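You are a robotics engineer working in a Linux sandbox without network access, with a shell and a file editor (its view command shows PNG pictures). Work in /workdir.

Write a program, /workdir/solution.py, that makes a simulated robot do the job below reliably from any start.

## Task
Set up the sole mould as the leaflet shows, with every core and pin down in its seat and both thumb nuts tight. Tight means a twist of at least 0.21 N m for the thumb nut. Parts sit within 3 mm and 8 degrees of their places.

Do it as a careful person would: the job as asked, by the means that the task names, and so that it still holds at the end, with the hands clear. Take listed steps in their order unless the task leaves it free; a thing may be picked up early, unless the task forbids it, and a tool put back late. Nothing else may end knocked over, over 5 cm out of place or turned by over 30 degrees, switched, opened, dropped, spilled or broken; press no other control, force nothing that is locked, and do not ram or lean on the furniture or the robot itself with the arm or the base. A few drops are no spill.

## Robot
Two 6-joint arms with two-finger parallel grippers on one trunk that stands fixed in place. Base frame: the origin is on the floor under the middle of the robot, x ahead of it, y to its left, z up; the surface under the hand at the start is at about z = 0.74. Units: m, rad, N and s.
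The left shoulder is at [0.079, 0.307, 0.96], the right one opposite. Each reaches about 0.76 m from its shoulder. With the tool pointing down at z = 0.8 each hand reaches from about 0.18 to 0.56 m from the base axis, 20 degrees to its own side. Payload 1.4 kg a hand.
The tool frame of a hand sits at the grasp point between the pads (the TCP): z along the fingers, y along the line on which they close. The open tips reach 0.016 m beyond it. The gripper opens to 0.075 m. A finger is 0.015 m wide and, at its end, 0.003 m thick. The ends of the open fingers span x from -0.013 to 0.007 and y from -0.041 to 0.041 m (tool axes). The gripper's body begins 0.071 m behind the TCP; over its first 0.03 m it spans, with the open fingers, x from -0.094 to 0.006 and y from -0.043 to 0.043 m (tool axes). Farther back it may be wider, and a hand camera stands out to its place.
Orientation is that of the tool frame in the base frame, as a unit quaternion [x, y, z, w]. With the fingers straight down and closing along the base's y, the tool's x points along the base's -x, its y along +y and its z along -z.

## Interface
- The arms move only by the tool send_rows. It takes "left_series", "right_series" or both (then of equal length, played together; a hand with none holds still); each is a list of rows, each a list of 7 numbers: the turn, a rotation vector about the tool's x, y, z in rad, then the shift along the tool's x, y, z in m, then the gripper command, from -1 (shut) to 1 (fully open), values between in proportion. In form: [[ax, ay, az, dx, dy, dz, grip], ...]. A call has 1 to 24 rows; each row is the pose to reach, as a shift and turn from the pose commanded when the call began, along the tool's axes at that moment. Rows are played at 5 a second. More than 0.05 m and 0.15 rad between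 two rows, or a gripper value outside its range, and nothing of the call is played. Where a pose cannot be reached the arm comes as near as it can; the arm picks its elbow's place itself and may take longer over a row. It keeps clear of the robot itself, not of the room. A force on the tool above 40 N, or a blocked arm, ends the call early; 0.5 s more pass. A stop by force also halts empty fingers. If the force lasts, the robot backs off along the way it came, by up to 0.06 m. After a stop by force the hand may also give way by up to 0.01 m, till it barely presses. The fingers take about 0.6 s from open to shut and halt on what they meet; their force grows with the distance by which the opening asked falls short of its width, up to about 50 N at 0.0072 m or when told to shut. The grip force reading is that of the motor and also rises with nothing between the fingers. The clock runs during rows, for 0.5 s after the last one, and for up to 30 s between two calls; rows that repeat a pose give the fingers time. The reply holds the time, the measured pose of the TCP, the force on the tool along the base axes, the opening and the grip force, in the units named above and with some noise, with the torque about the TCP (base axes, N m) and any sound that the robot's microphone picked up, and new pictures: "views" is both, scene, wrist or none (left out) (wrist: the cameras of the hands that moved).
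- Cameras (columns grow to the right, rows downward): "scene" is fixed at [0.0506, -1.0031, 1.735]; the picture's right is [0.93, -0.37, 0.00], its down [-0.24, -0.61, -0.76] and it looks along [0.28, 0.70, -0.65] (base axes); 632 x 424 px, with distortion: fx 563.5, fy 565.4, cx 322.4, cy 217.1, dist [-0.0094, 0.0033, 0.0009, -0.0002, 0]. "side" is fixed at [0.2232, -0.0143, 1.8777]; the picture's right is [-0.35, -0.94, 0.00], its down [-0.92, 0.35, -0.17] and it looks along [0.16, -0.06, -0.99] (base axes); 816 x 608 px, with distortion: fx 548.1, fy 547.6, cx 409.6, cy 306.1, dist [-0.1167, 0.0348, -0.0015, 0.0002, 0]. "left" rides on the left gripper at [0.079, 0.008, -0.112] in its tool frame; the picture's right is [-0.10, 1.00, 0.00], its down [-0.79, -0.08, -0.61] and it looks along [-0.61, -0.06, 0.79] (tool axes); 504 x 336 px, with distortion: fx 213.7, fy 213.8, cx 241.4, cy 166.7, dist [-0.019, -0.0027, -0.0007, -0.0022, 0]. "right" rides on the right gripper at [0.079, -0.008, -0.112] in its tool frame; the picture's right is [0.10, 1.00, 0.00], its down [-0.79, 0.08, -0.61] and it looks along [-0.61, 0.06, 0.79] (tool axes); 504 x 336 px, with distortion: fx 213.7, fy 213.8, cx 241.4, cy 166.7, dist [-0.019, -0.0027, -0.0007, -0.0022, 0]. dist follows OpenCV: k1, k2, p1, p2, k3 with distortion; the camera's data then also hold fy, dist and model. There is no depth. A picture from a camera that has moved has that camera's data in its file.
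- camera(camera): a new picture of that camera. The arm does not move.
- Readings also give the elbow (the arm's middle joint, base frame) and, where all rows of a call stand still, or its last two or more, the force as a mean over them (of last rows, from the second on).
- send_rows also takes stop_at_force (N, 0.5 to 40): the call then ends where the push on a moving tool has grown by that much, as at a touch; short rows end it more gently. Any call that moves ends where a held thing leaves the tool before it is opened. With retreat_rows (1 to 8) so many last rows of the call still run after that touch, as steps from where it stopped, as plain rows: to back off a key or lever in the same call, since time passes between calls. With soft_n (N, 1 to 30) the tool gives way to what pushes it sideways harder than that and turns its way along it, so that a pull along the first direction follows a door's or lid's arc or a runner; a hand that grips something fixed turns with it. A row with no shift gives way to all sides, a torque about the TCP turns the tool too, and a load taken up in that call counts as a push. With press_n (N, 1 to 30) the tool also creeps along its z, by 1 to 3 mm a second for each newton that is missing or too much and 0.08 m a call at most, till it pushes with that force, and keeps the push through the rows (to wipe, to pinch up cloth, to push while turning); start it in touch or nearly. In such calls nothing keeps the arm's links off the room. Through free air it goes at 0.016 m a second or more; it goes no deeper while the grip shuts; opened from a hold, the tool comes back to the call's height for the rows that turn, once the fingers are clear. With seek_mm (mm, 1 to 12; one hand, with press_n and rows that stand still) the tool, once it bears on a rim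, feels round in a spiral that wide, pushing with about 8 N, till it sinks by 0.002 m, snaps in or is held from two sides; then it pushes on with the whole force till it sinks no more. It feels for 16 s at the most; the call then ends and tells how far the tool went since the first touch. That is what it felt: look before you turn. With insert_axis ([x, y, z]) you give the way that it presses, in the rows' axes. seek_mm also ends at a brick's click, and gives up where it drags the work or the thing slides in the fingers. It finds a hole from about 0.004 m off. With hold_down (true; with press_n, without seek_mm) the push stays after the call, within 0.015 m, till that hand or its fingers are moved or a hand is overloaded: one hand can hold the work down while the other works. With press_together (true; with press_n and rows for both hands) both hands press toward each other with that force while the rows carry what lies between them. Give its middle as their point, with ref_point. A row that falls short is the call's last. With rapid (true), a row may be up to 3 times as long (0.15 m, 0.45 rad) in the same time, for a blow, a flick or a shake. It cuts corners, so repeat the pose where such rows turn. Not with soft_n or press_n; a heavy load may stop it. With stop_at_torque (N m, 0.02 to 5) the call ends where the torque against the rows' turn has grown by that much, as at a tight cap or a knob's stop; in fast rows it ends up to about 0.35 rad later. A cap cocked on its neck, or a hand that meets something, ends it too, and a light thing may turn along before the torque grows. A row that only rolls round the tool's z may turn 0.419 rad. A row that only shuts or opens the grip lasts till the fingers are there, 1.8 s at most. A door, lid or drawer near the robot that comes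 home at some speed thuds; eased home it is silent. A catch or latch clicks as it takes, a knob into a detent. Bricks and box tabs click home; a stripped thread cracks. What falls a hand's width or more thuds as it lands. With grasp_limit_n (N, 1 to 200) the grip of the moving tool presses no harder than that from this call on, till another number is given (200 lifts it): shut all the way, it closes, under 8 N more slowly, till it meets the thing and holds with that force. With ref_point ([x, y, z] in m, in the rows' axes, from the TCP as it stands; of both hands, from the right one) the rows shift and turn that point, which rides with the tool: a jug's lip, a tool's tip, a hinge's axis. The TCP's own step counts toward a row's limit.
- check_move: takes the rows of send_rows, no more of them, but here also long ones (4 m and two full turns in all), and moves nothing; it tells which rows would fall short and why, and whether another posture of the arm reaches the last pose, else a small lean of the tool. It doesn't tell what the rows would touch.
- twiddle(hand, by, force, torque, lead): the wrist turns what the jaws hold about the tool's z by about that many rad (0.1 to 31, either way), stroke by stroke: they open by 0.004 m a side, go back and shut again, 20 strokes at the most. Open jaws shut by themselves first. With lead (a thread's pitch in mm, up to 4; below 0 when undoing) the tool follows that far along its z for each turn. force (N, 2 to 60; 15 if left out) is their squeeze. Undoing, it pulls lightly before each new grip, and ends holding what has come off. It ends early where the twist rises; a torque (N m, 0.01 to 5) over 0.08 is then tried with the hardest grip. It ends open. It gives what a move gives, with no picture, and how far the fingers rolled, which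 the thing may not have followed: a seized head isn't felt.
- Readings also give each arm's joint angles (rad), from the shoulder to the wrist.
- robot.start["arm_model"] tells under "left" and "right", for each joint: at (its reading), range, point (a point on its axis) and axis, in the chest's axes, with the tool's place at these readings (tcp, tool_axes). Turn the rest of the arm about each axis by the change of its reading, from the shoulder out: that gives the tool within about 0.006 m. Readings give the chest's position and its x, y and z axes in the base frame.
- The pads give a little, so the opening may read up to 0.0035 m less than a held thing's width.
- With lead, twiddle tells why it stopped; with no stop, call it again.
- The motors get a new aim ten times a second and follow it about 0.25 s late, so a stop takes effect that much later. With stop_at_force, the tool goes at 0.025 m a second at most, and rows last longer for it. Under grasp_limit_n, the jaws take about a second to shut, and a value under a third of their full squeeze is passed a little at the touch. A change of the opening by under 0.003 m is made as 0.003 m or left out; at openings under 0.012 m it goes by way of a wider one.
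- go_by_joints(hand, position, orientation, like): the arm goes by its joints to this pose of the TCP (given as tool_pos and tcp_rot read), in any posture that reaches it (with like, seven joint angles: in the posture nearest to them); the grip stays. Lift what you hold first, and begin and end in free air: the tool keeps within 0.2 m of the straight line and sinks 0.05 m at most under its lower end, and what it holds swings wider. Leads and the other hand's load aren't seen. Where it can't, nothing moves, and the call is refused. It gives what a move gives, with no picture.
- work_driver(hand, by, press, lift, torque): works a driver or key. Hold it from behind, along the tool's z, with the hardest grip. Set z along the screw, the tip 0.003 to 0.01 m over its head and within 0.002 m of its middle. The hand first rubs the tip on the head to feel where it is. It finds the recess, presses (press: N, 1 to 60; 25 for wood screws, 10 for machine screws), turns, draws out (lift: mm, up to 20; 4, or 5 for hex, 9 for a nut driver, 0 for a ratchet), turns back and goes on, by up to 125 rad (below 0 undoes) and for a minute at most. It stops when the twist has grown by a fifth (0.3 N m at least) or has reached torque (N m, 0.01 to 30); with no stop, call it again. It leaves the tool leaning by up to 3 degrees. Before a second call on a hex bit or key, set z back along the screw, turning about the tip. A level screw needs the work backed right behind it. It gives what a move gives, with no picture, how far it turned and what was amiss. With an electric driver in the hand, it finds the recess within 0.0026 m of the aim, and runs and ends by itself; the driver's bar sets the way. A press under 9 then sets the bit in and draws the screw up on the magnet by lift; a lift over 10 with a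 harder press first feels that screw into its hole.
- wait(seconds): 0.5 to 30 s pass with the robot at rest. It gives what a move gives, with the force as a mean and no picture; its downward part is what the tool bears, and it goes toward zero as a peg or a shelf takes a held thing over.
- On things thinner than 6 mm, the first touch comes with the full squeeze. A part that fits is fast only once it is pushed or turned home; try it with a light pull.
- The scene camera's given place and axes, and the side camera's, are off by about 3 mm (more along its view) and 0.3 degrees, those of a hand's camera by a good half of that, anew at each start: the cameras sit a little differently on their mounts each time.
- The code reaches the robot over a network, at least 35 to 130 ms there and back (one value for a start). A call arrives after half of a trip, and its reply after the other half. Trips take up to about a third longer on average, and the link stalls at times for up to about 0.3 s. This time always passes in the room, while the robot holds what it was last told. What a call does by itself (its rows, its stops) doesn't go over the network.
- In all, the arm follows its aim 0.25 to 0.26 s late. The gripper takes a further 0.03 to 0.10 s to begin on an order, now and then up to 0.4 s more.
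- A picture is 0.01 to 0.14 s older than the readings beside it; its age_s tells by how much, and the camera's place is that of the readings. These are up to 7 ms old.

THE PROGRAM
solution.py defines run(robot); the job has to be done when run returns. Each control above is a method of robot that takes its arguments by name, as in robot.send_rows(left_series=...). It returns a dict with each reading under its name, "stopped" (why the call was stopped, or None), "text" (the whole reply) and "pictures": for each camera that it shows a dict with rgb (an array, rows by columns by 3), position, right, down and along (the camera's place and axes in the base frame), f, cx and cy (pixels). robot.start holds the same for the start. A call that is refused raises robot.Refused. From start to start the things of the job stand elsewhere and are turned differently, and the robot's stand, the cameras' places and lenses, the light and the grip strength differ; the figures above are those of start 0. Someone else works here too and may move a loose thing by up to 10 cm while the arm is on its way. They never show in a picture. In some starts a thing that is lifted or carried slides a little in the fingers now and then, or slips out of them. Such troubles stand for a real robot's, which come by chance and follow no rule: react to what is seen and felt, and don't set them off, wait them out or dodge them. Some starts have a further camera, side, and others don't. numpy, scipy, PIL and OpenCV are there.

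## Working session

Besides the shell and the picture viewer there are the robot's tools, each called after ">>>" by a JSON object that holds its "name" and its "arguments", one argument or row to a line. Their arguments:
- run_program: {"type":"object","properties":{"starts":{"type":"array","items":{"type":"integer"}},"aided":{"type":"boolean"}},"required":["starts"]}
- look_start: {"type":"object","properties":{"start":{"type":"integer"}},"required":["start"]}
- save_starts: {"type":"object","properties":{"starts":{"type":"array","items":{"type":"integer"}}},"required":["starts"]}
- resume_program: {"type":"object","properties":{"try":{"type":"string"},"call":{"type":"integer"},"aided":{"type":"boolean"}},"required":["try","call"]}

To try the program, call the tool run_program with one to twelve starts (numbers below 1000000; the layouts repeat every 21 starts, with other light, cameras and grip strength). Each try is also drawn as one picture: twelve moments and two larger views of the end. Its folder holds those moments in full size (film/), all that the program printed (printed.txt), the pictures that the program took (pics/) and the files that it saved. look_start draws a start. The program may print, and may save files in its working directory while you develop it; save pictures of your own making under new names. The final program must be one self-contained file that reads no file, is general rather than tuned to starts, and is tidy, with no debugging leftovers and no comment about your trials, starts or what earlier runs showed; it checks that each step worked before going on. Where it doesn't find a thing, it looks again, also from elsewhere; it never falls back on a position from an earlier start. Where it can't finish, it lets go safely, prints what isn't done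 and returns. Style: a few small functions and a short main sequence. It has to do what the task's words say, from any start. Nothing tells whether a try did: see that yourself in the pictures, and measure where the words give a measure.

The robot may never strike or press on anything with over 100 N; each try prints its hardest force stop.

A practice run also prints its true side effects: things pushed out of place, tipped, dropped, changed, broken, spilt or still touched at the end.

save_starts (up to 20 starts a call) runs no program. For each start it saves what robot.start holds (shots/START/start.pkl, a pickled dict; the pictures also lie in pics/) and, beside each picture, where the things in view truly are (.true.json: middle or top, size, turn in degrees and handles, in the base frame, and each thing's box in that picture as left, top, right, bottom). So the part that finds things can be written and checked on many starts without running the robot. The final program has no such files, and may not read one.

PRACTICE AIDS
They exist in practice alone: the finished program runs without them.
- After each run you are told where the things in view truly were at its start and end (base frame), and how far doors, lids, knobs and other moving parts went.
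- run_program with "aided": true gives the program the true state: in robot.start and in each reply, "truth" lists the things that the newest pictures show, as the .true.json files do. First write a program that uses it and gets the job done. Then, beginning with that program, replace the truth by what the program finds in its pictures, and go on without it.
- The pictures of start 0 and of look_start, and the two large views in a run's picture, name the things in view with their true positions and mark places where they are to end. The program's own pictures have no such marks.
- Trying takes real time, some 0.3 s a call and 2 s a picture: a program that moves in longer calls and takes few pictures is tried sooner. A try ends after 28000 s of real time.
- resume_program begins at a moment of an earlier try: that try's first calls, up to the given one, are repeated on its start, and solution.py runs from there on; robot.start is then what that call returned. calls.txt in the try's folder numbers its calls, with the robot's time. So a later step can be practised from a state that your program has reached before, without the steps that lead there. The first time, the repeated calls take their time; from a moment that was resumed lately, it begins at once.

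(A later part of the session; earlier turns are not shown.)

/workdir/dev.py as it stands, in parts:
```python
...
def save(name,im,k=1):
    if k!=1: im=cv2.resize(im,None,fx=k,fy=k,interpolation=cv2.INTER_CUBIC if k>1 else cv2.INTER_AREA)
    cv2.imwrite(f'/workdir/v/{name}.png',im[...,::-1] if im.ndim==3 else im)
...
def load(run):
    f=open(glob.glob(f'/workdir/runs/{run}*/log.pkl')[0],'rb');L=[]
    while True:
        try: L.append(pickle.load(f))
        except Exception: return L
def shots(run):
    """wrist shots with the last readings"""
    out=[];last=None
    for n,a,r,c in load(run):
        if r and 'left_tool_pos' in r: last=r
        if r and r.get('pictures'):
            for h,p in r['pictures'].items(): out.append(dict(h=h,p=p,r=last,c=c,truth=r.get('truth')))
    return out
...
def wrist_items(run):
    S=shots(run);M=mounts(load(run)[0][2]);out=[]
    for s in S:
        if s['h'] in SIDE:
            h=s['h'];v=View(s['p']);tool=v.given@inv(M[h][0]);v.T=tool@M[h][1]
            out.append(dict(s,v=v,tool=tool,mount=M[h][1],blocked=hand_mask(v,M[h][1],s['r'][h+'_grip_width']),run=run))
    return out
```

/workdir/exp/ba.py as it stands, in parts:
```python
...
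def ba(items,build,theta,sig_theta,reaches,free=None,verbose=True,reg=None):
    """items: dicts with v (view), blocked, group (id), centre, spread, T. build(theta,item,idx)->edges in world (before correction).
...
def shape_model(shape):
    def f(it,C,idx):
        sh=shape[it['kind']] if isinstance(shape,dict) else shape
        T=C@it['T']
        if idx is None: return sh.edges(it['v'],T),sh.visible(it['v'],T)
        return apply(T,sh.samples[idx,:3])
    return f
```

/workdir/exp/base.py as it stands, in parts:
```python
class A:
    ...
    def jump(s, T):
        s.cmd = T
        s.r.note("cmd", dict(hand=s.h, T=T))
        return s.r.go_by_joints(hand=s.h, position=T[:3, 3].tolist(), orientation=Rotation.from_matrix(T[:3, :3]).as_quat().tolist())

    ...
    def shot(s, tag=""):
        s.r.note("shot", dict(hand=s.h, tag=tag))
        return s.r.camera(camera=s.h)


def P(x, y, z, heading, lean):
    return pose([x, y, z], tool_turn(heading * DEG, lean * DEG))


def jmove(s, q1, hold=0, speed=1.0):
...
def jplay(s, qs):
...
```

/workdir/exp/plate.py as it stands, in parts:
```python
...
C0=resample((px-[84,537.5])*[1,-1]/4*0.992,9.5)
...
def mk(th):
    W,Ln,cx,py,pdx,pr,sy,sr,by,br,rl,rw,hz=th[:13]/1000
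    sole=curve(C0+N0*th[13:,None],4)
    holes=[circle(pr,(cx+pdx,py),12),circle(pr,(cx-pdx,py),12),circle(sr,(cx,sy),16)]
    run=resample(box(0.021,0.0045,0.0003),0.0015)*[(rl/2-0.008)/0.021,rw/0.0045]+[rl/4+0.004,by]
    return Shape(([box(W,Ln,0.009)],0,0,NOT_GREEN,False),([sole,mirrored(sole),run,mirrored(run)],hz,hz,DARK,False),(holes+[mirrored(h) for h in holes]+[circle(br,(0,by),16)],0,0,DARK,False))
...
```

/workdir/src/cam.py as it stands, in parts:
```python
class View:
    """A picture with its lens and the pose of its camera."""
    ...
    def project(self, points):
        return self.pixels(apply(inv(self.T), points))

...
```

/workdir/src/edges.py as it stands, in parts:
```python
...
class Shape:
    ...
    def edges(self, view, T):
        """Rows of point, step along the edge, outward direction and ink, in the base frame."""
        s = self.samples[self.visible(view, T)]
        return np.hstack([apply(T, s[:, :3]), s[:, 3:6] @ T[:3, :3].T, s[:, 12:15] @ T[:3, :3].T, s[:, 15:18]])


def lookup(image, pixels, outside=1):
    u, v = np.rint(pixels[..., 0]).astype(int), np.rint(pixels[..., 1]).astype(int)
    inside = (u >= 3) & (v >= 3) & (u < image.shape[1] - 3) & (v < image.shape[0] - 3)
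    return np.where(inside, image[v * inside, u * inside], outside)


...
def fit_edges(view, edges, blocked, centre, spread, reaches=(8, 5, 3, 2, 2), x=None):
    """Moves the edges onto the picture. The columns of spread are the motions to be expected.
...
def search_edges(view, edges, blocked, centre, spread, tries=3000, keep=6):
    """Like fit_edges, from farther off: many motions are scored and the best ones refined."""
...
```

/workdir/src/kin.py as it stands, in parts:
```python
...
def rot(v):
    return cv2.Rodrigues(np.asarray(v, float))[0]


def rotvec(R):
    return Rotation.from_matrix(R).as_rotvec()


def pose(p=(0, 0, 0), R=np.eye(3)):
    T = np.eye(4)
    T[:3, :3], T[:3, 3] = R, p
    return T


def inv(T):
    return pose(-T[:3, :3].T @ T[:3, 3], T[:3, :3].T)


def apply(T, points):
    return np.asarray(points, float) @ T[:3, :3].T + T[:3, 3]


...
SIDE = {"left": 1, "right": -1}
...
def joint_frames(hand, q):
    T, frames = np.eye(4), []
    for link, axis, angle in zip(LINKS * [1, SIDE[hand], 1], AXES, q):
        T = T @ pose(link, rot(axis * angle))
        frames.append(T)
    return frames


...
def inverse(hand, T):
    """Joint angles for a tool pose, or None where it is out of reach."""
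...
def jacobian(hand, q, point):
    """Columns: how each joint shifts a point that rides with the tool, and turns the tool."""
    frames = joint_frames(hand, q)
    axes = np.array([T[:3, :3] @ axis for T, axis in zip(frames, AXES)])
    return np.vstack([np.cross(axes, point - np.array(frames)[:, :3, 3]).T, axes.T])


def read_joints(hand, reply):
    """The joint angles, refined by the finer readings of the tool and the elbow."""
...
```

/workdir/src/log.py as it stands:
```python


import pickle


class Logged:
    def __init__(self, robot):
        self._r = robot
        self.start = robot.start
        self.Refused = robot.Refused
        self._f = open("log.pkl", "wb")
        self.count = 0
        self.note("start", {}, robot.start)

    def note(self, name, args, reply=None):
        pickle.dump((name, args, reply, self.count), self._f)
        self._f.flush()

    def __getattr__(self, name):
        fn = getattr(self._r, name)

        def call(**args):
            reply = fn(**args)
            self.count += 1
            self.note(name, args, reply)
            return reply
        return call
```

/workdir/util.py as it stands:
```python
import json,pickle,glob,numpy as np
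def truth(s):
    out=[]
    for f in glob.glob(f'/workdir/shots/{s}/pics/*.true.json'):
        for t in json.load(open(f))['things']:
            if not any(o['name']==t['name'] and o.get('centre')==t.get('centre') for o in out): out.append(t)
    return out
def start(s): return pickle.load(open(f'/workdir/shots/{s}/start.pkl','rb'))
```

>>> {"name": "run_program", "arguments": {
  "starts": [2,9,32],
  "aided": true
}}

```text
start 2: the program ran to its end; ended at 398 s after 280 calls; force stops 0; side effects: none; picture: runs/005_start2/film.png
truly, at the start (base frame, m): heel core middle [0.424, 0.265, 0.75], turned -90.0 degrees; left toe core middle [0.579, 0.392, 0.749], turned -57.0 degrees; size stamp middle [0.402, -0.382, 0.761], turned -99.0 degrees; strap pin middle [0.445, -0.389, 0.761], turned -99.0 degrees; strap pin middle [0.439, -0.429, 0.761], turned -99.0 degrees; left mould ring middle [0.581, 0.153, 0.749], turned -93.0 degrees; heel core middle [0.441, 0.355, 0.75], turned -55.0 degrees; right toe core middle [0.585, 0.273, 0.749], turned -90.0 degrees; size stamp middle [0.395, -0.422, 0.761], turned -99.0 degrees; strap pin middle [0.484, -0.396, 0.761], turned -99.0 degrees; strap pin middle [0.478, -0.435, 0.761], turned -99.0 degrees; right mould ring middle [0.491, -0.256, 0.749], turned -90.0 degrees; sprue bush middle [0.523, -0.423, 0.76], turned -99.0 degrees; thumb nut middle [0.72, 0.307, 0.747], turned -90.0 degrees; thumb nut middle [0.712, 0.382, 0.747], turned -98.0 degrees; pin rack middle [0.46, -0.412, 0.75], turned -99.0 degrees
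truly, at the end (base frame, m): heel core middle [0.424, 0.265, 0.75], turned -90.0 degrees; left toe core middle [0.579, 0.392, 0.749], turned -57.0 degrees; size stamp middle [0.402, -0.382, 0.761], turned -99.0 degrees; strap pin middle [0.445, -0.389, 0.761], turned -99.0 degrees; strap pin middle [0.439, -0.429, 0.761], turned -99.0 degrees; left mould ring middle [0.581, 0.153, 0.749], turned -93.0 degrees; heel core middle [0.441, 0.355, 0.75], turned -55.0 degrees; right toe core middle [0.585, 0.273, 0.749], turned -90.0 degrees; size stamp middle [0.395, -0.422, 0.761], turned -99.0 degrees; strap pin middle [0.484, -0.396, 0.761], turned -99.0 degrees; strap pin middle [0.478, -0.435, 0.761], turned -99.0 degrees; right mould ring middle [0.491, -0.256, 0.749], turned -90.0 degrees; sprue bush middle [0.523, -0.423, 0.76], turned -99.0 degrees; thumb nut middle [0.72, 0.307, 0.747], turned -90.0 degrees; thumb nut middle [0.712, 0.382, 0.747], turned -98.0 degrees; pin rack middle [0.46, -0.412, 0.75], turned -99.0 degrees
l 0 [ 0  3  6  3 -3  5] [1 1 1 1 1 1]
l 1 [-2  3 -3 -4 -3 -2] [-1  1 -1  1  1  1]
l 2 [  0 -12  22 -13   8  -6] [-1  1  1  1 -1  1]
l 0 [ 1 -3 -6  7 -1  1] [-1  1 -1 -1 -1  1]
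l 1 [-1 16 -3 14 -2 -1] [-1  1  1  1 -1  1]
l 2 [ 0 -3  6  3 10 -6] [-1  1 -1 -1 -1  1]
l 0 [ 2  8 -2  4 -5  0] [-1  1  1  1 -1  1]
l 1 [-1 -4 -9 -6  2  1] [-1  1 -1  1 -1 -1]
l 2 [  0   0  27 -10   6  -7] [-1  1  1 -1 -1  1]
l 0 [ 0  6  2 -2  0 -1] [-1  1 -1  1  1 -1]
l 1 [-5  4 -2 -5 -5  2] [ 1  1  1 -1 -1 -1]
l 2 [ 0 -3  3  4 -8  6] [-1  1 -1 -1  1 -1]
l 0 [ 1  2  9  0 -4  2] [ 1  1  1 -1  1  1]
l 1 [ -2   8  13 -14  -1  -1] [-1  1 -1 -1  1  1]
l 2 [ 2 -1 -4  4  7  2] [-1  1  1 -1 -1 -1]
l 0 [ 2  7 -1 -3 -6  5] [-1  1 -1 -1 -1 -1]
l 1 [-2  6  3 -2 -1  1] [ 1  1  1 -1 -1 -1]
l 2 [-2 -3 11 -1  9 -4] [ 1  1 -1 -1 -1  1]
r 0 [-2  6  8  3 -5  5] [ 1  1  1 -1 -1 -1]
r 1 [ 0  5  3 -8 -5  2] [ 1  1 -1 -1  1  1]
r 2 [ 1 -6 12  1  7 -1] [-1  1  1 -1 -1  1]
r 0 [ 2 -2 -8  5 -7  3] [-1  1 -1 -1 -1  1]
r 1 [ 0  7  4 -1 -1  4] [-1  1  1 -1 -1 -1]
r 2 [ 0 -2  1  3  9  6] [ 1  1 -1 -1 -1 -1]
r 0 [ 1  3 15  1 -5  4] [1 1 1 1 1 1]
r 1 [-1 13 21 14 -4  4] [ 1  1 -1  1  1  1]
r 2 [-1  1  2 -3  7 -2] [ 1  1  1  1 -1  1]
r 0 [ 1  5  9 -1 -5  1] [ 1  1 -1 -1  1 -1]
r 1 [-1  2 15  2 -1  2] [ 1  1  1 -1 -1  1]
r 2 [-2  3 -3 -4  9 -2] [ 1  1 -1  1 -1  1]
r 0 [ 3  8  2 -1 -3  2] [-1  1  1 -1 -1 -1]
r 1 [-3 -2 -4 -2 -5  4] [-1  1 -1  1  1  1]
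r 2 [  1   9  -2   5 -10   0] [-1  1  1  1  1  1]
r 0 [ 3  2  1  0 -7  3] [-1  1 -1  1 -1  1]
r 1 [-1  5 10  2 -3  3] [1 1 1 1 1 1]
r 2 [ 2 -5  5 -1  9 -2] [-1  1 -1 -1 -1  1]

start 9: the program ran to its end; ended at 423 s after 280 calls; force stops 0; side effects: none; picture: runs/005_start9/film.png
truly, at the start (base frame, m): heel core middle [0.394, 0.195, 0.75], turned -105.0 degrees; left toe core middle [0.564, 0.373, 0.749], turned -85.0 degrees; size stamp middle [0.48, -0.396, 0.761], turned -117.0 degrees; strap pin middle [0.519, -0.416, 0.761], turned -117.0 degrees; strap pin middle [0.501, -0.452, 0.761], turned -117.0 degrees; left mould ring middle [0.587, 0.167, 0.749], turned -80.0 degrees; heel core middle [0.36, 0.267, 0.75], turned -71.0 degrees; right toe core middle [0.577, 0.289, 0.749], turned -100.0 degrees; size stamp middle [0.462, -0.432, 0.761], turned -117.0 degrees; strap pin middle [0.555, -0.434, 0.761], turned -117.0 degrees; strap pin middle [0.537, -0.47, 0.761], turned -117.0 degrees; right mould ring middle [0.524, -0.296, 0.749], turned -94.0 degrees; sprue bush middle [0.584, -0.47, 0.76], turned -117.0 degrees; thumb nut middle [0.752, 0.255, 0.747], turned -67.0 degrees; thumb nut middle [0.703, 0.334, 0.747], turned -122.0 degrees; pin rack middle [0.526, -0.442, 0.75], turned -117.0 degrees
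truly, at the end (base frame, m): heel core middle [0.394, 0.195, 0.75], turned -105.0 degrees; left toe core middle [0.564, 0.373, 0.749], turned -85.0 degrees; size stamp middle [0.48, -0.396, 0.761], turned -117.0 degrees; strap pin middle [0.519, -0.416, 0.761], turned -117.0 degrees; strap pin middle [0.501, -0.452, 0.761], turned -117.0 degrees; left mould ring middle [0.587, 0.167, 0.749], turned -80.0 degrees; heel core middle [0.36, 0.267, 0.75], turned -71.0 degrees; right toe core middle [0.577, 0.289, 0.749], turned -100.0 degrees; size stamp middle [0.462, -0.432, 0.761], turned -117.0 degrees; strap pin middle [0.555, -0.434, 0.761], turned -117.0 degrees; strap pin middle [0.537, -0.47, 0.761], turned -117.0 degrees; right mould ring middle [0.524, -0.296, 0.749], turned -94.0 degrees; sprue bush middle [0.584, -0.47, 0.76], turned -117.0 degrees; thumb nut middle [0.752, 0.255, 0.747], turned -67.0 degrees; thumb nut middle [0.703, 0.334, 0.747], turned -122.0 degrees; pin rack middle [0.526, -0.442, 0.75], turned -117.0 degrees
l 0 [ 1  5  3 -4  0  2] [ 1  1  1 -1  1  1]
l 1 [-2  3  1  0  1  0] [ 1  1 -1  1 -1 -1]
l 2 [ 3 -2 12 -6  5 -3] [-1  1  1  1 -1  1]
l 0 [  1  -6  -2 -11  -5   4] [-1  1 -1  1 -1 -1]
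l 1 [-1  1 15  3  2  3] [ 1  1  1  1  1 -1]
l 2 [ 0 -5  7  6  3 -1] [ 1  1 -1 -1 -1  1]
l 0 [ 2  0 23  0  0  3] [ 1  1  1  1 -1 -1]
l 1 [-3 -1 -1 -1  1  4] [-1  1 -1  1 -1  1]
l 2 [ 4 -2  4 -6 -7  1] [-1  1  1  1  1  1]
l 0 [-1  0 -3 -1  2  2] [-1  1 -1 -1  1  1]
l 1 [-2 -1 19 -2 -1  5] [-1  1  1  1  1  1]
l 2 [ 2 -1  6  6  6  0] [-1  1 -1 -1 -1 -1]
l 0 [ 1  2 10  0  0  6] [ 1  1  1 -1 -1  1]
l 1 [-1 -1  1 -4  4  5] [ 1  1 -1  1  1  1]
l 2 [  0  -9  11 -12   5  -3] [ 1  1  1  1 -1  1]
l 0 [  0  -7 -20   9  -1   1] [ 1  1 -1 -1 -1 -1]
l 1 [-1  0 11  2  5  3] [ 1  1  1 -1  1  1]
l 2 [  0  -7  23 -12  -5  -1] [ 1  1 -1  1  1  1]
r 0 [-1  1  8  6 -3  0] [-1  1  1 -1  1 -1]
r 1 [-2 -2 -4 -4  0  4] [ 1  1 -1  1 -1  1]
r 2 [ 2 -3  5  4  5 -2] [-1  1  1 -1 -1  1]
r 0 [ 0  2  0  0  3 -1] [ 1  1 -1  1 -1  1]
r 1 [ 0  6 12  5  4  2] [-1  1  1  1  1  1]
r 2 [-1 -8  8 -4 -6 -3] [-1  1 -1  1  1  1]
r 0 [0 5 7 0 3 0] [-1  1  1 -1  1  1]
r 1 [ 0  0 -3  2 -2  1] [ 1  1 -1  1  1 -1]
r 2 [-3 -6  5 -3  5  2] [ 1  1  1  1 -1 -1]
r 0 [ 0  7  1 -4  2  1] [ 1  1 -1 -1 -1 -1]
r 1 [ 1  1  4  1 -1  1] [-1  1  1 -1 -1  1]
r 2 [-2 -2  6 -6 -6 -5] [ 1  1 -1  1  1  1]
r 0 [ 0  2 15  4  2  1] [ 1  1  1 -1  1 -1]
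r 1 [-1 -1 -7 -5 -2  0] [ 1  1 -1  1 -1  1]
r 2 [ 1 -2  3  1 -4  4] [-1  1  1  1  1 -1]
r 0 [ 1 -1 -6  1  2  2] [ 1  1 -1  1 -1 -1]
r 1 [-2  0  5  3  4 -1] [ 1  1  1 -1  1 -1]
r 2 [ 1 -7  6 -1  7 -2] [-1  1 -1 -1 -1  1]

start 32: the program ran to its end; ended at 407 s after 280 calls; force stops 0; side effects: none; picture: runs/005_start32/film.png
truly, at the start (base frame, m): heel core middle [0.497, 0.294, 0.75], turned -102.0 degrees; left toe core middle [0.569, 0.419, 0.749], turned -84.0 degrees; size stamp middle [0.448, -0.415, 0.761], turned -112.0 degrees; strap pin middle [0.489, -0.431, 0.761], turned -112.0 degrees; strap pin middle [0.474, -0.468, 0.761], turned -112.0 degrees; left mould ring middle [0.54, 0.169, 0.749], turned -80.0 degrees; heel core middle [0.357, 0.253, 0.75], turned -52.0 degrees; right toe core middle [0.582, 0.29, 0.749], turned -97.0 degrees; size stamp middle [0.433, -0.452, 0.761], turned -112.0 degrees; strap pin middle [0.526, -0.446, 0.761], turned -112.0 degrees; strap pin middle [0.511, -0.483, 0.761], turned -112.0 degrees; right mould ring middle [0.619, -0.299, 0.749], turned -85.0 degrees; sprue bush middle [0.558, -0.48, 0.76], turned -112.0 degrees; thumb nut middle [0.728, 0.306, 0.747], turned -113.0 degrees; thumb nut middle [0.635, 0.385, 0.747], turned -117.0 degrees; pin rack middle [0.498, -0.456, 0.75], turned -112.0 degrees
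truly, at the end (base frame, m): heel core middle [0.497, 0.294, 0.75], turned -102.0 degrees; left toe core middle [0.569, 0.419, 0.749], turned -84.0 degrees; size stamp middle [0.448, -0.415, 0.761], turned -112.0 degrees; strap pin middle [0.489, -0.431, 0.761], turned -112.0 degrees; strap pin middle [0.474, -0.468, 0.761], turned -112.0 degrees; left mould ring middle [0.54, 0.169, 0.749], turned -80.0 degrees; heel core middle [0.357, 0.253, 0.75], turned -52.0 degrees; right toe core middle [0.582, 0.29, 0.749], turned -97.0 degrees; size stamp middle [0.433, -0.452, 0.761], turned -112.0 degrees; strap pin middle [0.526, -0.446, 0.761], turned -112.0 degrees; strap pin middle [0.511, -0.483, 0.761], turned -112.0 degrees; right mould ring middle [0.619, -0.299, 0.749], turned -85.0 degrees; sprue bush middle [0.558, -0.48, 0.76], turned -112.0 degrees; thumb nut middle [0.728, 0.306, 0.747], turned -113.0 degrees; thumb nut middle [0.635, 0.385, 0.747], turned -117.0 degrees; pin rack middle [0.498, -0.456, 0.75], turned -112.0 degrees
l 0 [ 5  3  2 -5 -6  9] [ 1  1  1 -1  1  1]
l 1 [-4  0 -6 -3 -4  1] [ 1  1 -1  1 -1 -1]
l 2 [ -1 -10  13 -12  11  -3] [ 1  1  1  1 -1  1]
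l 0 [-2  5 11 -9  0 -1] [-1  1 -1 -1 -1 -1]
l 1 [2 2 4 0 0 4] [-1  1  1 -1  1  1]
l 2 [ 1  5 -3  5 -7  1] [ 1  1 -1 -1  1 -1]
l 0 [-2  8 -3 -8 -6  7] [-1  1  1 -1  1  1]
l 1 [-1  5  1 -5 -3 -2] [ 1  1 -1 -1 -1 -1]
l 2 [-1 13 21 -2 -9  5] [ 1  1  1 -1  1 -1]
l 0 [  0  -7 -16   5  -2   3] [ 1  1 -1 -1 -1 -1]
l 1 [ 3 -5 17 -6 -7  7] [-1  1  1  1 -1 -1]
l 2 [-2 -9  1  0 11  2] [ 1  1 -1 -1 -1 -1]
l 0 [ 2  4  4  1 -7  3] [-1  1  1 -1  1 -1]
l 1 [ 0 12 19 13 -5  3] [ 1  1 -1  1  1 -1]
l 2 [ -2  11  10  -7 -10  -2] [1 1 1 1 1 1]
l 0 [  1   5   8 -14  -5   7] [-1  1 -1 -1 -1 -1]
l 1 [ 0  4  7 -2 -7  6] [-1  1  1 -1  1  1]
l 2 [ -1   4   7 -13   9  -2] [-1  1 -1  1 -1 -1]
r 0 [ -3  -4  22 -10  -3   7] [ 1  1  1  1  1 -1]
r 1 [-3  0  3 -4 -1 -1] [-1  1 -1  1 -1  1]
r 2 [ 2  6 13  1 -9  1] [-1  1  1 -1  1  1]
r 0 [-2 12  6 -5 -5  5] [-1  1 -1 -1 -1 -1]
r 1 [-3  3  7  1 -4  4] [ 1  1  1  1  1 -1]
r 2 [-3 -1  9  4  6  3] [ 1  1 -1 -1 -1 -1]
r 0 [ 1 -7 24 -5  1  8] [ 1  1  1  1 -1  1]
r 1 [-8 -1 -5 -3 -5 -2] [ 1  1 -1  1 -1  1]
r 2 [ -6   0 -17   3   9  -3] [ 1  1  1  1 -1 -1]
r 0 [-2 -3 -4 -1 -4  7] [ 1  1 -1  1  1  1]
r 1 [-4 -4 18 -5  1  9] [ 1  1  1  1  1 -1]
r 2 [ -3  -4  -9 -11  -5   0] [ 1  1 -1  1  1  1]
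r 0 [-2 14 -5 -3  1  3] [ 1  1  1 -1 -1  1]
r 1 [-4  2  7 -1 -6  2] [ 1  1 -1 -1 -1  1]
r 2 [-4  3 -4 -2  8 -2] [ 1  1  1 -1 -1  1]
r 0 [-4  1 -7  5 -2  0] [-1  1 -1 -1  1 -1]
r 1 [-1 -7 23  7  3  7] [ 1  1  1 -1 -1  1]
r 2 [ 4 -1  6  3 -8 -1] [-1  1 -1 -1  1  1]
```

```bash
cd /workdir; ls runs; sort runs/005*/printed.txt | cut -c1-100
```

```text
003_start2
004_start0
005_start2
005_start32
005_start9
l 0 [  0  -7 -16   5  -2   3] [ 1  1 -1 -1 -1 -1]
l 0 [  0  -7 -20   9  -1   1] [ 1  1 -1 -1 -1 -1]
l 0 [  1   5   8 -14  -5   7] [-1  1 -1 -1 -1 -1]
l 0 [  1  -6  -2 -11  -5   4] [-1  1 -1  1 -1 -1]
l 0 [ 0  3  6  3 -3  5] [1 1 1 1 1 1]
l 0 [ 0  6  2 -2  0 -1] [-1  1 -1  1  1 -1]
l 0 [ 1  2  9  0 -4  2] [ 1  1  1 -1  1  1]
l 0 [ 1  2 10  0  0  6] [ 1  1  1 -1 -1  1]
l 0 [ 1  5  3 -4  0  2] [ 1  1  1 -1  1  1]
l 0 [ 1 -3 -6  7 -1  1] [-1  1 -1 -1 -1  1]
l 0 [ 2  0 23  0  0  3] [ 1  1  1  1 -1 -1]
l 0 [ 2  4  4  1 -7  3] [-1  1  1 -1  1 -1]
l 0 [ 2  7 -1 -3 -6  5] [-1  1 -1 -1 -1 -1]
l 0 [ 2  8 -2  4 -5  0] [-1  1  1  1 -1  1]
l 0 [ 5  3  2 -5 -6  9] [ 1  1  1 -1  1  1]
l 0 [-1  0 -3 -1  2  2] [-1  1 -1 -1  1  1]
l 0 [-2  5 11 -9  0 -1] [-1  1 -1 -1 -1 -1]
l 0 [-2  8 -3 -8 -6  7] [-1  1  1 -1  1  1]
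l 1 [ -2   8  13 -14  -1  -1] [-1  1 -1 -1  1  1]
l 1 [ 0  4  7 -2 -7  6] [-1  1  1 -1  1  1]
l 1 [ 0 12 19 13 -5  3] [ 1  1 -1  1  1 -1]
l 1 [ 3 -5 17 -6 -7  7] [-1  1  1  1 -1 -1]
l 1 [-1  0 11  2  5  3] [ 1  1  1 -1  1  1]
l 1 [-1  1 15  3  2  3] [ 1  1  1  1  1 -1]
l 1 [-1  5  1 -5 -3 -2] [ 1  1 -1 -1 -1 -1]
l 1 [-1 -1  1 -4  4  5] [ 1  1 -1  1  1  1]
l 1 [-1 -4 -9 -6  2  1] [-1  1 -1  1 -1 -1]
l 1 [-1 16 -3 14 -2 -1] [-1  1  1  1 -1  1]
l 1 [-2  3  1  0  1  0] [ 1  1 -1  1 -1 -1]
l 1 [-2  3 -3 -4 -3 -2] [-1  1 -1  1  1  1]
l 1 [-2  6  3 -2 -1  1] [ 1  1  1 -1 -1 -1]
l 1 [-2 -1 19 -2 -1  5] [-1  1  1  1  1  1]
l 1 [-3 -1 -1 -1  1  4] [-1  1 -1  1 -1  1]
l 1 [-4  0 -6 -3 -4  1] [ 1  1 -1  1 -1 -1]
l 1 [-5  4 -2 -5 -5  2] [ 1  1  1 -1 -1 -1]
l 1 [2 2 4 0 0 4] [-1  1  1 -1  1  1]
l 2 [  0   0  27 -10   6  -7] [-1  1  1 -1 -1  1]
l 2 [  0  -7  23 -12  -5  -1] [ 1  1 -1  1  1  1]
l 2 [  0  -9  11 -12   5  -3] [ 1  1  1  1 -1  1]
l 2 [  0 -12  22 -13   8  -6] [-1  1  1  1 -1  1]
l 2 [ -1   4   7 -13   9  -2] [-1  1 -1  1 -1 -1]
l 2 [ -1 -10  13 -12  11  -3] [ 1  1  1  1 -1  1]
l 2 [ -2  11  10  -7 -10  -2] [1 1 1 1 1 1]
l 2 [ 0 -3  3  4 -8  6] [-1  1 -1 -1  1 -1]
l 2 [ 0 -3  6  3 10 -6] [-1  1 -1 -1 -1  1]
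l 2 [ 0 -5  7  6  3 -1] [ 1  1 -1 -1 -1  1]
l 2 [ 1  5 -3  5 -7  1] [ 1  1 -1 -1  1 -1]
l 2 [ 2 -1  6  6  6  0] [-1  1 -1 -1 -1 -1]
l 2 [ 2 -1 -4  4  7  2] [-1  1  1 -1 -1 -1]
l 2 [ 3 -2 12 -6  5 -3] [-1  1  1  1 -1  1]
l 2 [ 4 -2  4 -6 -7  1] [-1  1  1  1  1  1]
l 2 [-1 13 21 -2 -9  5] [ 1  1  1 -1  1 -1]
l 2 [-2 -3 11 -1  9 -4] [ 1  1 -1 -1 -1  1]
l 2 [-2 -9  1  0 11  2] [ 1  1 -1 -1 -1 -1]
r 0 [ -3  -4  22 -10  -3   7] [ 1  1  1  1  1 -1]
r 0 [ 0  2  0  0  3 -1] [ 1  1 -1  1 -1  1]
r 0 [ 0  2 15  4  2  1] [ 1  1  1 -1  1 -1]
r 0 [ 0  7  1 -4  2  1] [ 1  1 -1 -1 -1 -1]
r 0 [ 1  3 15  1 -5  4] [1 1 1 1 1 1]
r 0 [ 1  5  9 -1 -5  1] [ 1  1 -1 -1  1 -1]
r 0 [ 1 -1 -6  1  2  2] [ 1  1 -1  1 -1 -1]
r 0 [ 1 -7 24 -5  1  8] [ 1  1  1  1 -1  1]
r 0 [ 2 -2 -8  5 -7  3] [-1  1 -1 -1 -1  1]
r 0 [ 3  2  1  0 -7  3] [-1  1 -1  1 -1  1]
r 0 [ 3  8  2 -1 -3  2] [-1  1  1 -1 -1 -1]
r 0 [-1  1  8  6 -3  0] [-1  1  1 -1  1 -1]
r 0 [-2  6  8  3 -5  5] [ 1  1  1 -1 -1 -1]
r 0 [-2 -3 -4 -1 -4  7] [ 1  1 -1  1  1  1]
r 0 [-2 12  6 -5 -5  5] [-1  1 -1 -1 -1 -1]
r 0 [-2 14 -5 -3  1  3] [ 1  1  1 -1 -1  1]
r 0 [-4  1 -7  5 -2  0] [-1  1 -1 -1  1 -1]
r 0 [0 5 7 0 3 0] [-1  1  1 -1  1  1]
r 1 [ 0  0 -3  2 -2  1] [ 1  1 -1  1  1 -1]
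r 1 [ 0  5  3 -8 -5  2] [ 1  1 -1 -1  1  1]
r 1 [ 0  6 12  5  4  2] [-1  1  1  1  1  1]
r 1 [ 0  7  4 -1 -1  4] [-1  1  1 -1 -1 -1]
r 1 [ 1  1  4  1 -1  1] [-1  1  1 -1 -1  1]
r 1 [-1  2 15  2 -1  2] [ 1  1  1 -1 -1  1]
r 1 [-1  5 10  2 -3  3] [1 1 1 1 1 1]
r 1 [-1 -1 -7 -5 -2  0] [ 1  1 -1  1 -1  1]
r 1 [-1 -7 23  7  3  7] [ 1  1  1 -1 -1  1]
r 1 [-1 13 21 14 -4  4] [ 1  1 -1  1  1  1]
r 1 [-2  0  5  3  4 -1] [ 1  1  1 -1  1 -1]
r 1 [-2 -2 -4 -4  0  4] [ 1  1 -1  1 -1  1]
r 1 [-3  0  3 -4 -1 -1] [-1  1 -1  1 -1  1]
r 1 [-3  3  7  1 -4  4] [ 1  1  1  1  1 -1]
r 1 [-3 -2 -4 -2 -5  4] [-1  1 -1  1  1  1]
r 1 [-4  2  7 -1 -6  2] [ 1  1 -1 -1 -1  1]
r 1 [-4 -4 18 -5  1  9] [ 1  1  1  1  1 -1]
r 1 [-8 -1 -5 -3 -5 -2] [ 1  1 -1  1 -1  1]
r 2 [  1   9  -2   5 -10   0] [-1  1  1  1  1  1]
r 2 [ -3  -4  -9 -11  -5   0] [ 1  1 -1  1  1  1]
r 2 [ -6   0 -17   3   9  -3] [ 1  1  1  1 -1 -1]
r 2 [ 0 -2  1  3  9  6] [ 1  1 -1 -1 -1 -1]
r 2 [ 1 -2  3  1 -4  4] [-1  1  1  1  1 -1]
r 2 [ 1 -6 12  1  7 -1] [-1  1  1 -1 -1  1]
r 2 [ 1 -7  6 -1  7 -2] [-1  1 -1 -1 -1  1]
r 2 [ 2  6 13  1 -9  1] [-1  1  1 -1  1  1]
r 2 [ 2 -3  5  4  5 -2] [-1  1  1 -1 -1  1]
r 2 [ 2 -5  5 -1  9 -2] [-1  1 -1 -1 -1  1]
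r 2 [ 4 -1  6  3 -8 -1] [-1  1 -1 -1  1  1]
r 2 [-1  1  2 -3  7 -2] [ 1  1  1  1 -1  1]
r 2 [-1 -8  8 -4 -6 -3] [-1  1 -1  1  1  1]
r 2 [-2  3 -3 -4  9 -2] [ 1  1 -1  1 -1  1]
r 2 [-2 -2  6 -6 -6 -5] [ 1  1 -1  1  1  1]
r 2 [-3 -1  9  4  6  3] [ 1  1 -1 -1 -1 -1]
r 2 [-3 -6  5 -3  5  2] [ 1  1  1  1 -1 -1]
r 2 [-4  3 -4 -2  8 -2] [ 1  1  1 -1 -1  1]
```

```bash
cd /workdir; cat > exp/plate2.py <<'E'
__name__='x'
exec(open('exp/plate.py').read())
PT=pose([0.579,-0.05,0.7765],rot([0,0,-np.pi/2]));sh=mk(th0)
items=[]
for run in ('004','005_start2','005_start9','005_start32'):
    for it in wrist_items(run):
        v=it['v'];c=it['tool'][:3,3]
        C,s,l,_=search_edges(v,sh.edges(v,PT),it['blocked'],c,[.004]*3+[.04]*3,6000,10)
        if s>0.6 and l>450:
            v.T=inv(C)@v.T;it.pop('p');items.append(dict(it,T=PT,group=len(items),centre=c,spread=np.diag([.03]*3+[.1]*3)))
nw=len(items)
for s in range(40):
    d=start(s)
    for c in('side','scene'):
        v=View(d['pictures'][c]);b=np.zeros(v.rgb.shape[:2],np.uint8)
        C,sc,l,_=fit_edges(v,sh.edges(v,PT),b,v.T[:3,3],[.003]*3+[.003]*3)
        if sc>0.7 and len(items)<nw+50: items.append(dict(v=v,blocked=b,T=PT,group=len(items),centre=v.T[:3,3],spread=np.diag([.003]*3+[.003]*3),w=0.3))
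print(nw,len(items))
def build(th):
    sh=mk(th[:-3]);f=shape_model(sh);D=pose(th[-3:]/1000)
    return lambda it,C,idx:f(it,C if 'h' in it else C@D,idx)
t0=np.r_[th0,0,0,0]
th,sd=ba(items,build,t0,np.r_[np.full(len(th0),2),9,9,9],(6,4,3,2,2,1.5))
print(th[:13].round(2),th[-3:],sd[:13].round(2),sd[-3:])
print((C0+N0*th[13:-3,None]).round(1).ravel().tolist())
np.save('exp/plate_th.npy',th)
PT2=pose(th[-3:]/1000)@PT
out=[]
acc=0;wsum=0
for it in items[:nw]:
    v=it['v'];v.T=pose(th[-3:]/1000)@inv(it['C'])@v.T
    out.append(dict(run=it['run'],h=it['h'],c=it['c'],tool=it['tool'],true=v.T@inv(it['mount']),share=it['share']))
    for sg in (1,-1):
        X,Y=np.meshgrid(np.arange(-0.015,0.145,0.0002)*sg,np.arange(0.13,-0.11,-0.0002));P=apply(PT2,np.stack([X,Y,0*X],-1))
        uv=v.project(P).astype(np.float32);im=cv2.remap(v.rgb,uv[...,0],uv[...,1],cv2.INTER_CUBIC)
        d=v.T[:3,3]-P;r=np.linalg.norm(d,axis=2);w=(lookup(it['blocked'],uv)==0)*(d[...,2]/r)**6/r**4*(apply(inv(v.T),P)[...,2]>0.03)
        acc=acc+im*w[...,None];wsum=wsum+w
pickle.dump(out,open('exp/poses.pkl','wb'))
av=np.clip(acc/wsum[...,None]*1.6,0,255).astype(np.uint8);np.save('exp/plate_avg.npy',av)
av[::50,::5]=255,0,0;av[::5,25::50]=255,0,0;av[650,::3]=255,255,0;av[::3,75]=255,255,0
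save('a',av)
E
time python3 - < exp/plate2.py
```

```text
159 209
6 median 0.428 step 1.867
4 median 0.141 step 0.924
3 median 0.115 step 0.417
2 median 0.108 step 0.569
2 median 0.105 step 0.031
1.5 median 0.104 step 0.275
[280.39 256.47  68.9    7.78  19.98   3.72 -18.18   6.85 -24.06   7.11  57.72   4.97   0.3 ] [ 0.1127 -0.0968 -1.5484] [0.3  0.28 0.08 0.03 0.03 0.01 0.04 0.02 0.04 0.02 0.1  0.02 0.01] [0.7184 0.6973 1.3066]
[68.7, -82.4, 78.5, -80.9, 87.4, -76.4, 94.3, -69.3, 98.8, -60.6, 100.0, -50.9, 99.8, -41.2, 99.6, -31.7, 98.8, -22.2, 100.0, -12.7, 100.7, -3.2, 100.9, 6.3, 101.5, 15.8, 105.4, 24.6, 107.7, 33.9, 107.4, 43.6, 107.9, 53.1, 106.9, 62.7, 102.7, 71.5, 96.4, 78.8, 88.5, 84.4, 79.7, 88.5, 70.4, 91.0, 60.8, 91.9, 51.0, 91.9, 41.7, 88.4, 35.2, 80.9, 31.6, 71.6, 30.4, 62.0, 30.1, 52.4, 30.5, 42.8, 30.2, 33.3, 32.8, 24.0, 36.5, 15.1, 37.0, 5.6, 37.0, -4.0, 38.5, -13.5, 43.0, -22.5, 39.7, -31.9, 37.7, -41.3, 37.9, -50.9, 38.9, -60.5, 43.5, -69.3, 50.4, -76.3, 58.9, -80.7]
real	1m44.841s
user	1m53.812s
sys	0m4.505s
```

View /workdir/v/a.png

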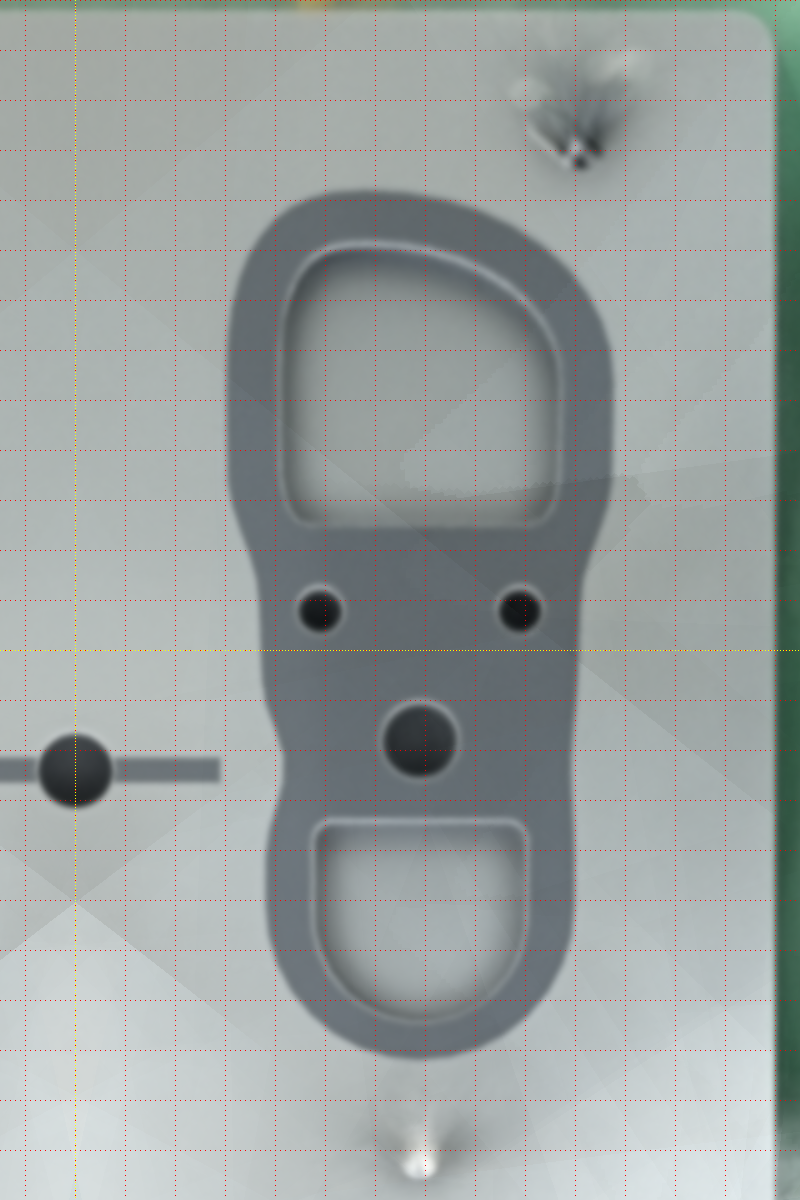

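```bash
cd /workdir; cat > exp/err.py <<'E'
from dev import *
D=pickle.load(open('exp/poses.pkl','rb'))
MASS=[(1,[0,0,0.13],1.2),(2,[0.12,0,0.055],0.9),(3,[0.06,0,0.04],0.45),(4,[0.03,0,0],0.35),(5,[0.075,0,0],0.6)]
def grav(h,q):
    F=joint_frames(h,q);t=np.zeros(6)
    for k,c,m in MASS:
        t[:k+1]+=(jacobian(h,q,apply(F[k],c))[2]*-9.81*m)[:k+1]
    return t
cmds={}
for run in {d['run'] for d in D}:
    cur={}
    for n,a,r,c in load(run):
        if n=='cmd': cur[a['hand']]=a['T']
        if n=='camera' and a['camera'] in cur: cmds[run,c]=cur[a['camera']]
rows=[]
for d in D:
    q=inverse(d['h'],d['tool'])
    if q is None or (d['run'],d['c']) not in cmds or (d['run']=='004' and d['c']>141): continue
    qc=inverse(d['h'],cmds[d['run'],d['c']])
    if qc is None: continue
    e=np.r_[d['true'][:3,3]-d['tool'][:3,3],rotvec(d['true'][:3,:3]@d['tool'][:3,:3].T)]
    rows.append(dict(d,q=q,e=e,J=jacobian(d['h'],q,d['tool'][:3,3]),g=grav(d['h'],q),lag=qc-q))
pickle.dump(rows,open('exp/rows.pkl','wb'))
W=np.r_[[1]*3,[0.2]*3]
def terms(d,names):
    R=d['tool'][:3,:3];J=d['J'];g=d['g'];Z=np.zeros((3,3));p=d['tool'][:3,3]-[0.06,0.3*SIDE[d['h']],0.92]
    T=dict(off=J,plate=np.eye(6)[:,:3],tool=np.block([[R,Z],[Z,R]]),toolr=np.vstack([Z,R]),toolp=np.vstack([R,Z]),flex=(J*g)[:,1:],play=(J*np.tanh(g/0.02))[:,3:],lag=J*np.clip(d['lag']/[.005,.03,.02,.02,.015,.015],-1,1),
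       gain=J*d['q'],tilt=np.vstack([np.cross(np.eye(3),p).T,np.eye(3)])[:,:2],sin=np.hstack([J*np.sin(d['q']),J*np.cos(d['q'])]),lag1=J[:,:1]*np.sign(d['lag'][0]))
    return np.hstack([T[n] for n in names])
if __name__=='__main__':
  for names in (['off'],['off','plate'],['off','plate','tool'],['off','plate','flex'],['off','plate','play'],['off','plate','gain'],['off','plate','lag'],['off','plate','tool','flex'],['off','plate','tool','play'],['off','plate','tool','gain'],['off','plate','tool','lag'],['off','plate','tool','tilt'],['off','plate','tool','flex','play','lag1'],['off','plate','tool','gain','play','lag1']):
    res=[];n=0
    for key in sorted({(d['run'],d['h']) for d in rows if d['run']!='004'}):
        S=[d for d in rows if (d['run'],d['h'])==key]
        A=np.vstack([terms(d,names)*W[:,None] for d in S]);b=np.concatenate([d['e']*W for d in S])
        x=np.linalg.solve(A.T@A+np.eye(A.shape[1])*1e-3,A.T@b);res.append((b-A@x).reshape(-1,6)/W);n+=A.shape[1]
        if names[-1]=='lag1' and 'flex' in names: print(key,len(S),(x*1000).round(0).astype(int))
    res=np.vstack(res);print(names,(res.std(0)*1000*np.sqrt(res.size/(res.size-n))).round(2))
E
python3 - < exp/err.py
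```

```text
['off'] [2.76 2.5  1.57 4.23 6.23 4.48]
['off', 'plate'] [1.1  1.54 1.01 3.53 2.87 4.26]
['off', 'plate', 'tool'] [0.78 1.35 0.99 3.32 2.8  4.31]
['off', 'plate', 'flex'] [0.98 1.46 0.91 3.57 2.85 4.2 ]
['off', 'plate', 'play'] [1.11 1.52 1.02 3.64 2.91 4.2 ]
['off', 'plate', 'gain'] [0.95 1.42 0.92 3.52 2.85 3.8 ]
['off', 'plate', 'lag'] [0.96 1.03 0.93 3.03 2.37 2.92]
['off', 'plate', 'tool', 'flex'] [0.76 1.3  0.91 3.02 2.42 4.22]
['off', 'plate', 'tool', 'play'] [0.79 1.35 1.   3.39 2.71 4.41]
['off', 'plate', 'tool', 'gain'] [0.75 1.27 0.89 2.97 2.31 3.83]
['off', 'plate', 'tool', 'lag'] [0.56 0.71 0.89 2.78 2.37 2.9 ]
['off', 'plate', 'tool', 'tilt'] [0.79 1.3  0.56 2.85 2.46 3.7 ]
('005_start2', 'left') 25 [ 15 -24 -35 -23 -19  22 -19  -3  -5  -2  -1  -2   2  -5  22   1   4   6   1   0 -23   2   0  -2]
('005_start2', 'right') 23 [ -8 -38  -5 -18  19  -1  -8  -1  -8   0   0  -2   1   0  -1   2  -2   9  17   0   7  -3   0  -2]
('005_start32', 'left') 20 [ 16 -10 -12  -9  -7  -9 -10  -3   0   0  -2  -1   2  -4  -9   1   0   9  -4   0  -9   2   0  -2]
('005_start32', 'right') 20 [ -2 -25  -6  17   0  29   8  -3  -4   0   2  -2  -1   1  29   1   2   6  11   0  17  -1   0  -3]
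('005_start9', 'left') 25 [  2 -18  -2  24  18   0   7  -2  -1   0  -1  -2   2  -1   0   1   3   3   2   0  -1   0   0  -3]
('005_start9', 'right') 19 [-1  0 -6  8 -1  8  4 -2  3  0  1 -1  0 -4  8  0  1  6  8  0  8  0  0 -2]
['off', 'plate', 'tool', 'flex', 'play', 'lag1'] [0.58 0.81 0.9  2.95 2.37 3.24]
['off', 'plate', 'tool', 'gain', 'play', 'lag1'] [0.55 0.78 0.89 2.91 2.3  2.88]
```

```bash
cd /workdir; cat > exp/err2.py <<'E'
from dev import *
from scipy.optimize import minimize
rows=pickle.load(open('exp/rows.pkl','rb'))
src=open('exp/err.py').read();exec(src[src.index('def terms'):src.index("if __name__")])
names=['off','plate','tilt','tool','flex','play','lag','gain','sin']
sizes=[terms(rows[0],[n]).shape[1] for n in names]
G=[]
for key in sorted({(d['run'],d['h']) for d in rows}):
    S=[d for d in rows if (d['run'],d['h'])==key]
    G.append((np.vstack([terms(d,names) for d in S]),np.concatenate([d['e'] for d in S])*1000))
n=sum(sizes)
grp=np.concatenate([[0,1,1,2,2,2],[3,3,4],[5,5],[6]*3+[7]*3,[8,8,9,9,9],[10]*3,[11]*6,[12]*6,[13]*12])
msd=np.r_[[5]*6,[2]*3,[3]*2,[1]*3,[2]*3,[5]*5,[3]*3,[3]*6,[1]*6,[.3]*12]
def nll(h,show=False):
    sd=np.exp(h[grp]);H=np.diag(1/msd**2);g=np.zeros(n);tot=0
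    for A,b in G:
        K=A*sd**2@A.T+np.diag(np.tile(np.repeat(np.exp(2*h[-2:]),3),len(b)//6));Ki=np.linalg.inv(K)
        H=H+A.T@Ki@A;g+=A.T@Ki@b;tot+=b@Ki@b+np.linalg.slogdet(K)[1]
    m=np.linalg.solve(H,g)
    if show:
        for nm,a,s in zip(names,np.split(m,np.cumsum(sizes)),np.split(sd,np.cumsum(sizes))): print(nm,a.round(1),s.round(1))
        print(np.exp(h[-2:]))
    return tot-g@m+np.linalg.slogdet(H)[1]
r=minimize(nll,np.zeros(16),method='L-BFGS-B',bounds=[(-3,4)]*16,options=dict(maxiter=40));nll(r.x,True)
E
time python3 - < exp/err2.py
```

```text
off [ 4.1 -1.8  3.  -0.6  0.4  2. ] [ 7.1 10.1 10.1 29.8 29.8 29.8]
plate [ 0.1 -0.8 -1.4] [7.6 7.6 0.3]
tilt [  1.1 -10.7] [4.5 4.5]
tool [-0.3 -0.2 -1.   1.5 -2.   0.3] [0.7 0.7 0.7 1.1 1.1 1.1]
flex [ 0.8 -0.5  4.3  1.8 -0. ] [0.1 0.1 7.6 7.6 7.6]
play [ 1.4  0.3 -0. ] [0.1 0.1 0.1]
lag [-3.2 -1.2 -0.7 -1.3 -2.1 -1.3] [0.5 0.5 0.5 0.5 0.5 0.5]
gain [-0.1 -0.3 -0.6 -0.3 -0.2  0.6] [0.3 0.3 0.3 0.3 0.3 0.3]
sin [-0. -0. -0.  0. -0. -0. -0.  0. -0.  0.  0. -0.] [12.5 12.5 12.5 12.5 12.5 12.5 12.5 12.5 12.5 12.5 12.5 12.5]
[0.6796 1.8605]
real	0m5.732s
user	0m11.129s
sys	0m0.149s
```

```bash
cd /workdir; cat > exp/e3.py <<'E'


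def run(robot):
    robot = Logged(robot)
    band = np.array([6, 30, 20, 22, 18, 16]) / 1000
    s = A(robot, "right")
    s.jump(P(0.3, -0.38, 0.92, 0, 0)); s.q = inverse(s.h, s.cmd)
    q0 = inverse("right", P(0.58, -0.06, 0.835, 25, 30))
    jmove(s, q0 - [0, 0.1, 0, 0, 0, 0]); r = jmove(s, q0, 3)
    if robot.start["right_tool_pos"][0] > 0.222:
        for j in range(6):
            amp = band[j] * 1.2 + 0.018
            for a in np.r_[np.arange(1, 9), np.arange(7, -9, -1), np.arange(-7, 1, 1)] / 8:
                robot.note("test", dict(j=j, a=a * amp))
                jplay(s, [q0 + np.eye(6)[j] * a * amp] * 2); s.shot()
    else:
        for j in range(6):
            for a in (1.0, 1.2, 1.4, 1.6, 1.8, 2.0, 2.3, 2.6):
                for sg in (-1, -1, 1, 1):
                    q = q0.copy(); q[j] = read_joints(s.h, r)[j]
                    jplay(s, [q])
                    robot.note("test", dict(j=j, a=a * sg * band[j]))
                    r = jplay(s, [q + np.eye(6)[j] * a * sg * band[j], q])
            r = jplay(s, [q0] * 2)
E
cat src/kin.py src/cam.py src/log.py exp/base.py exp/e3.py > solution.py
```

```text
(no output)
```

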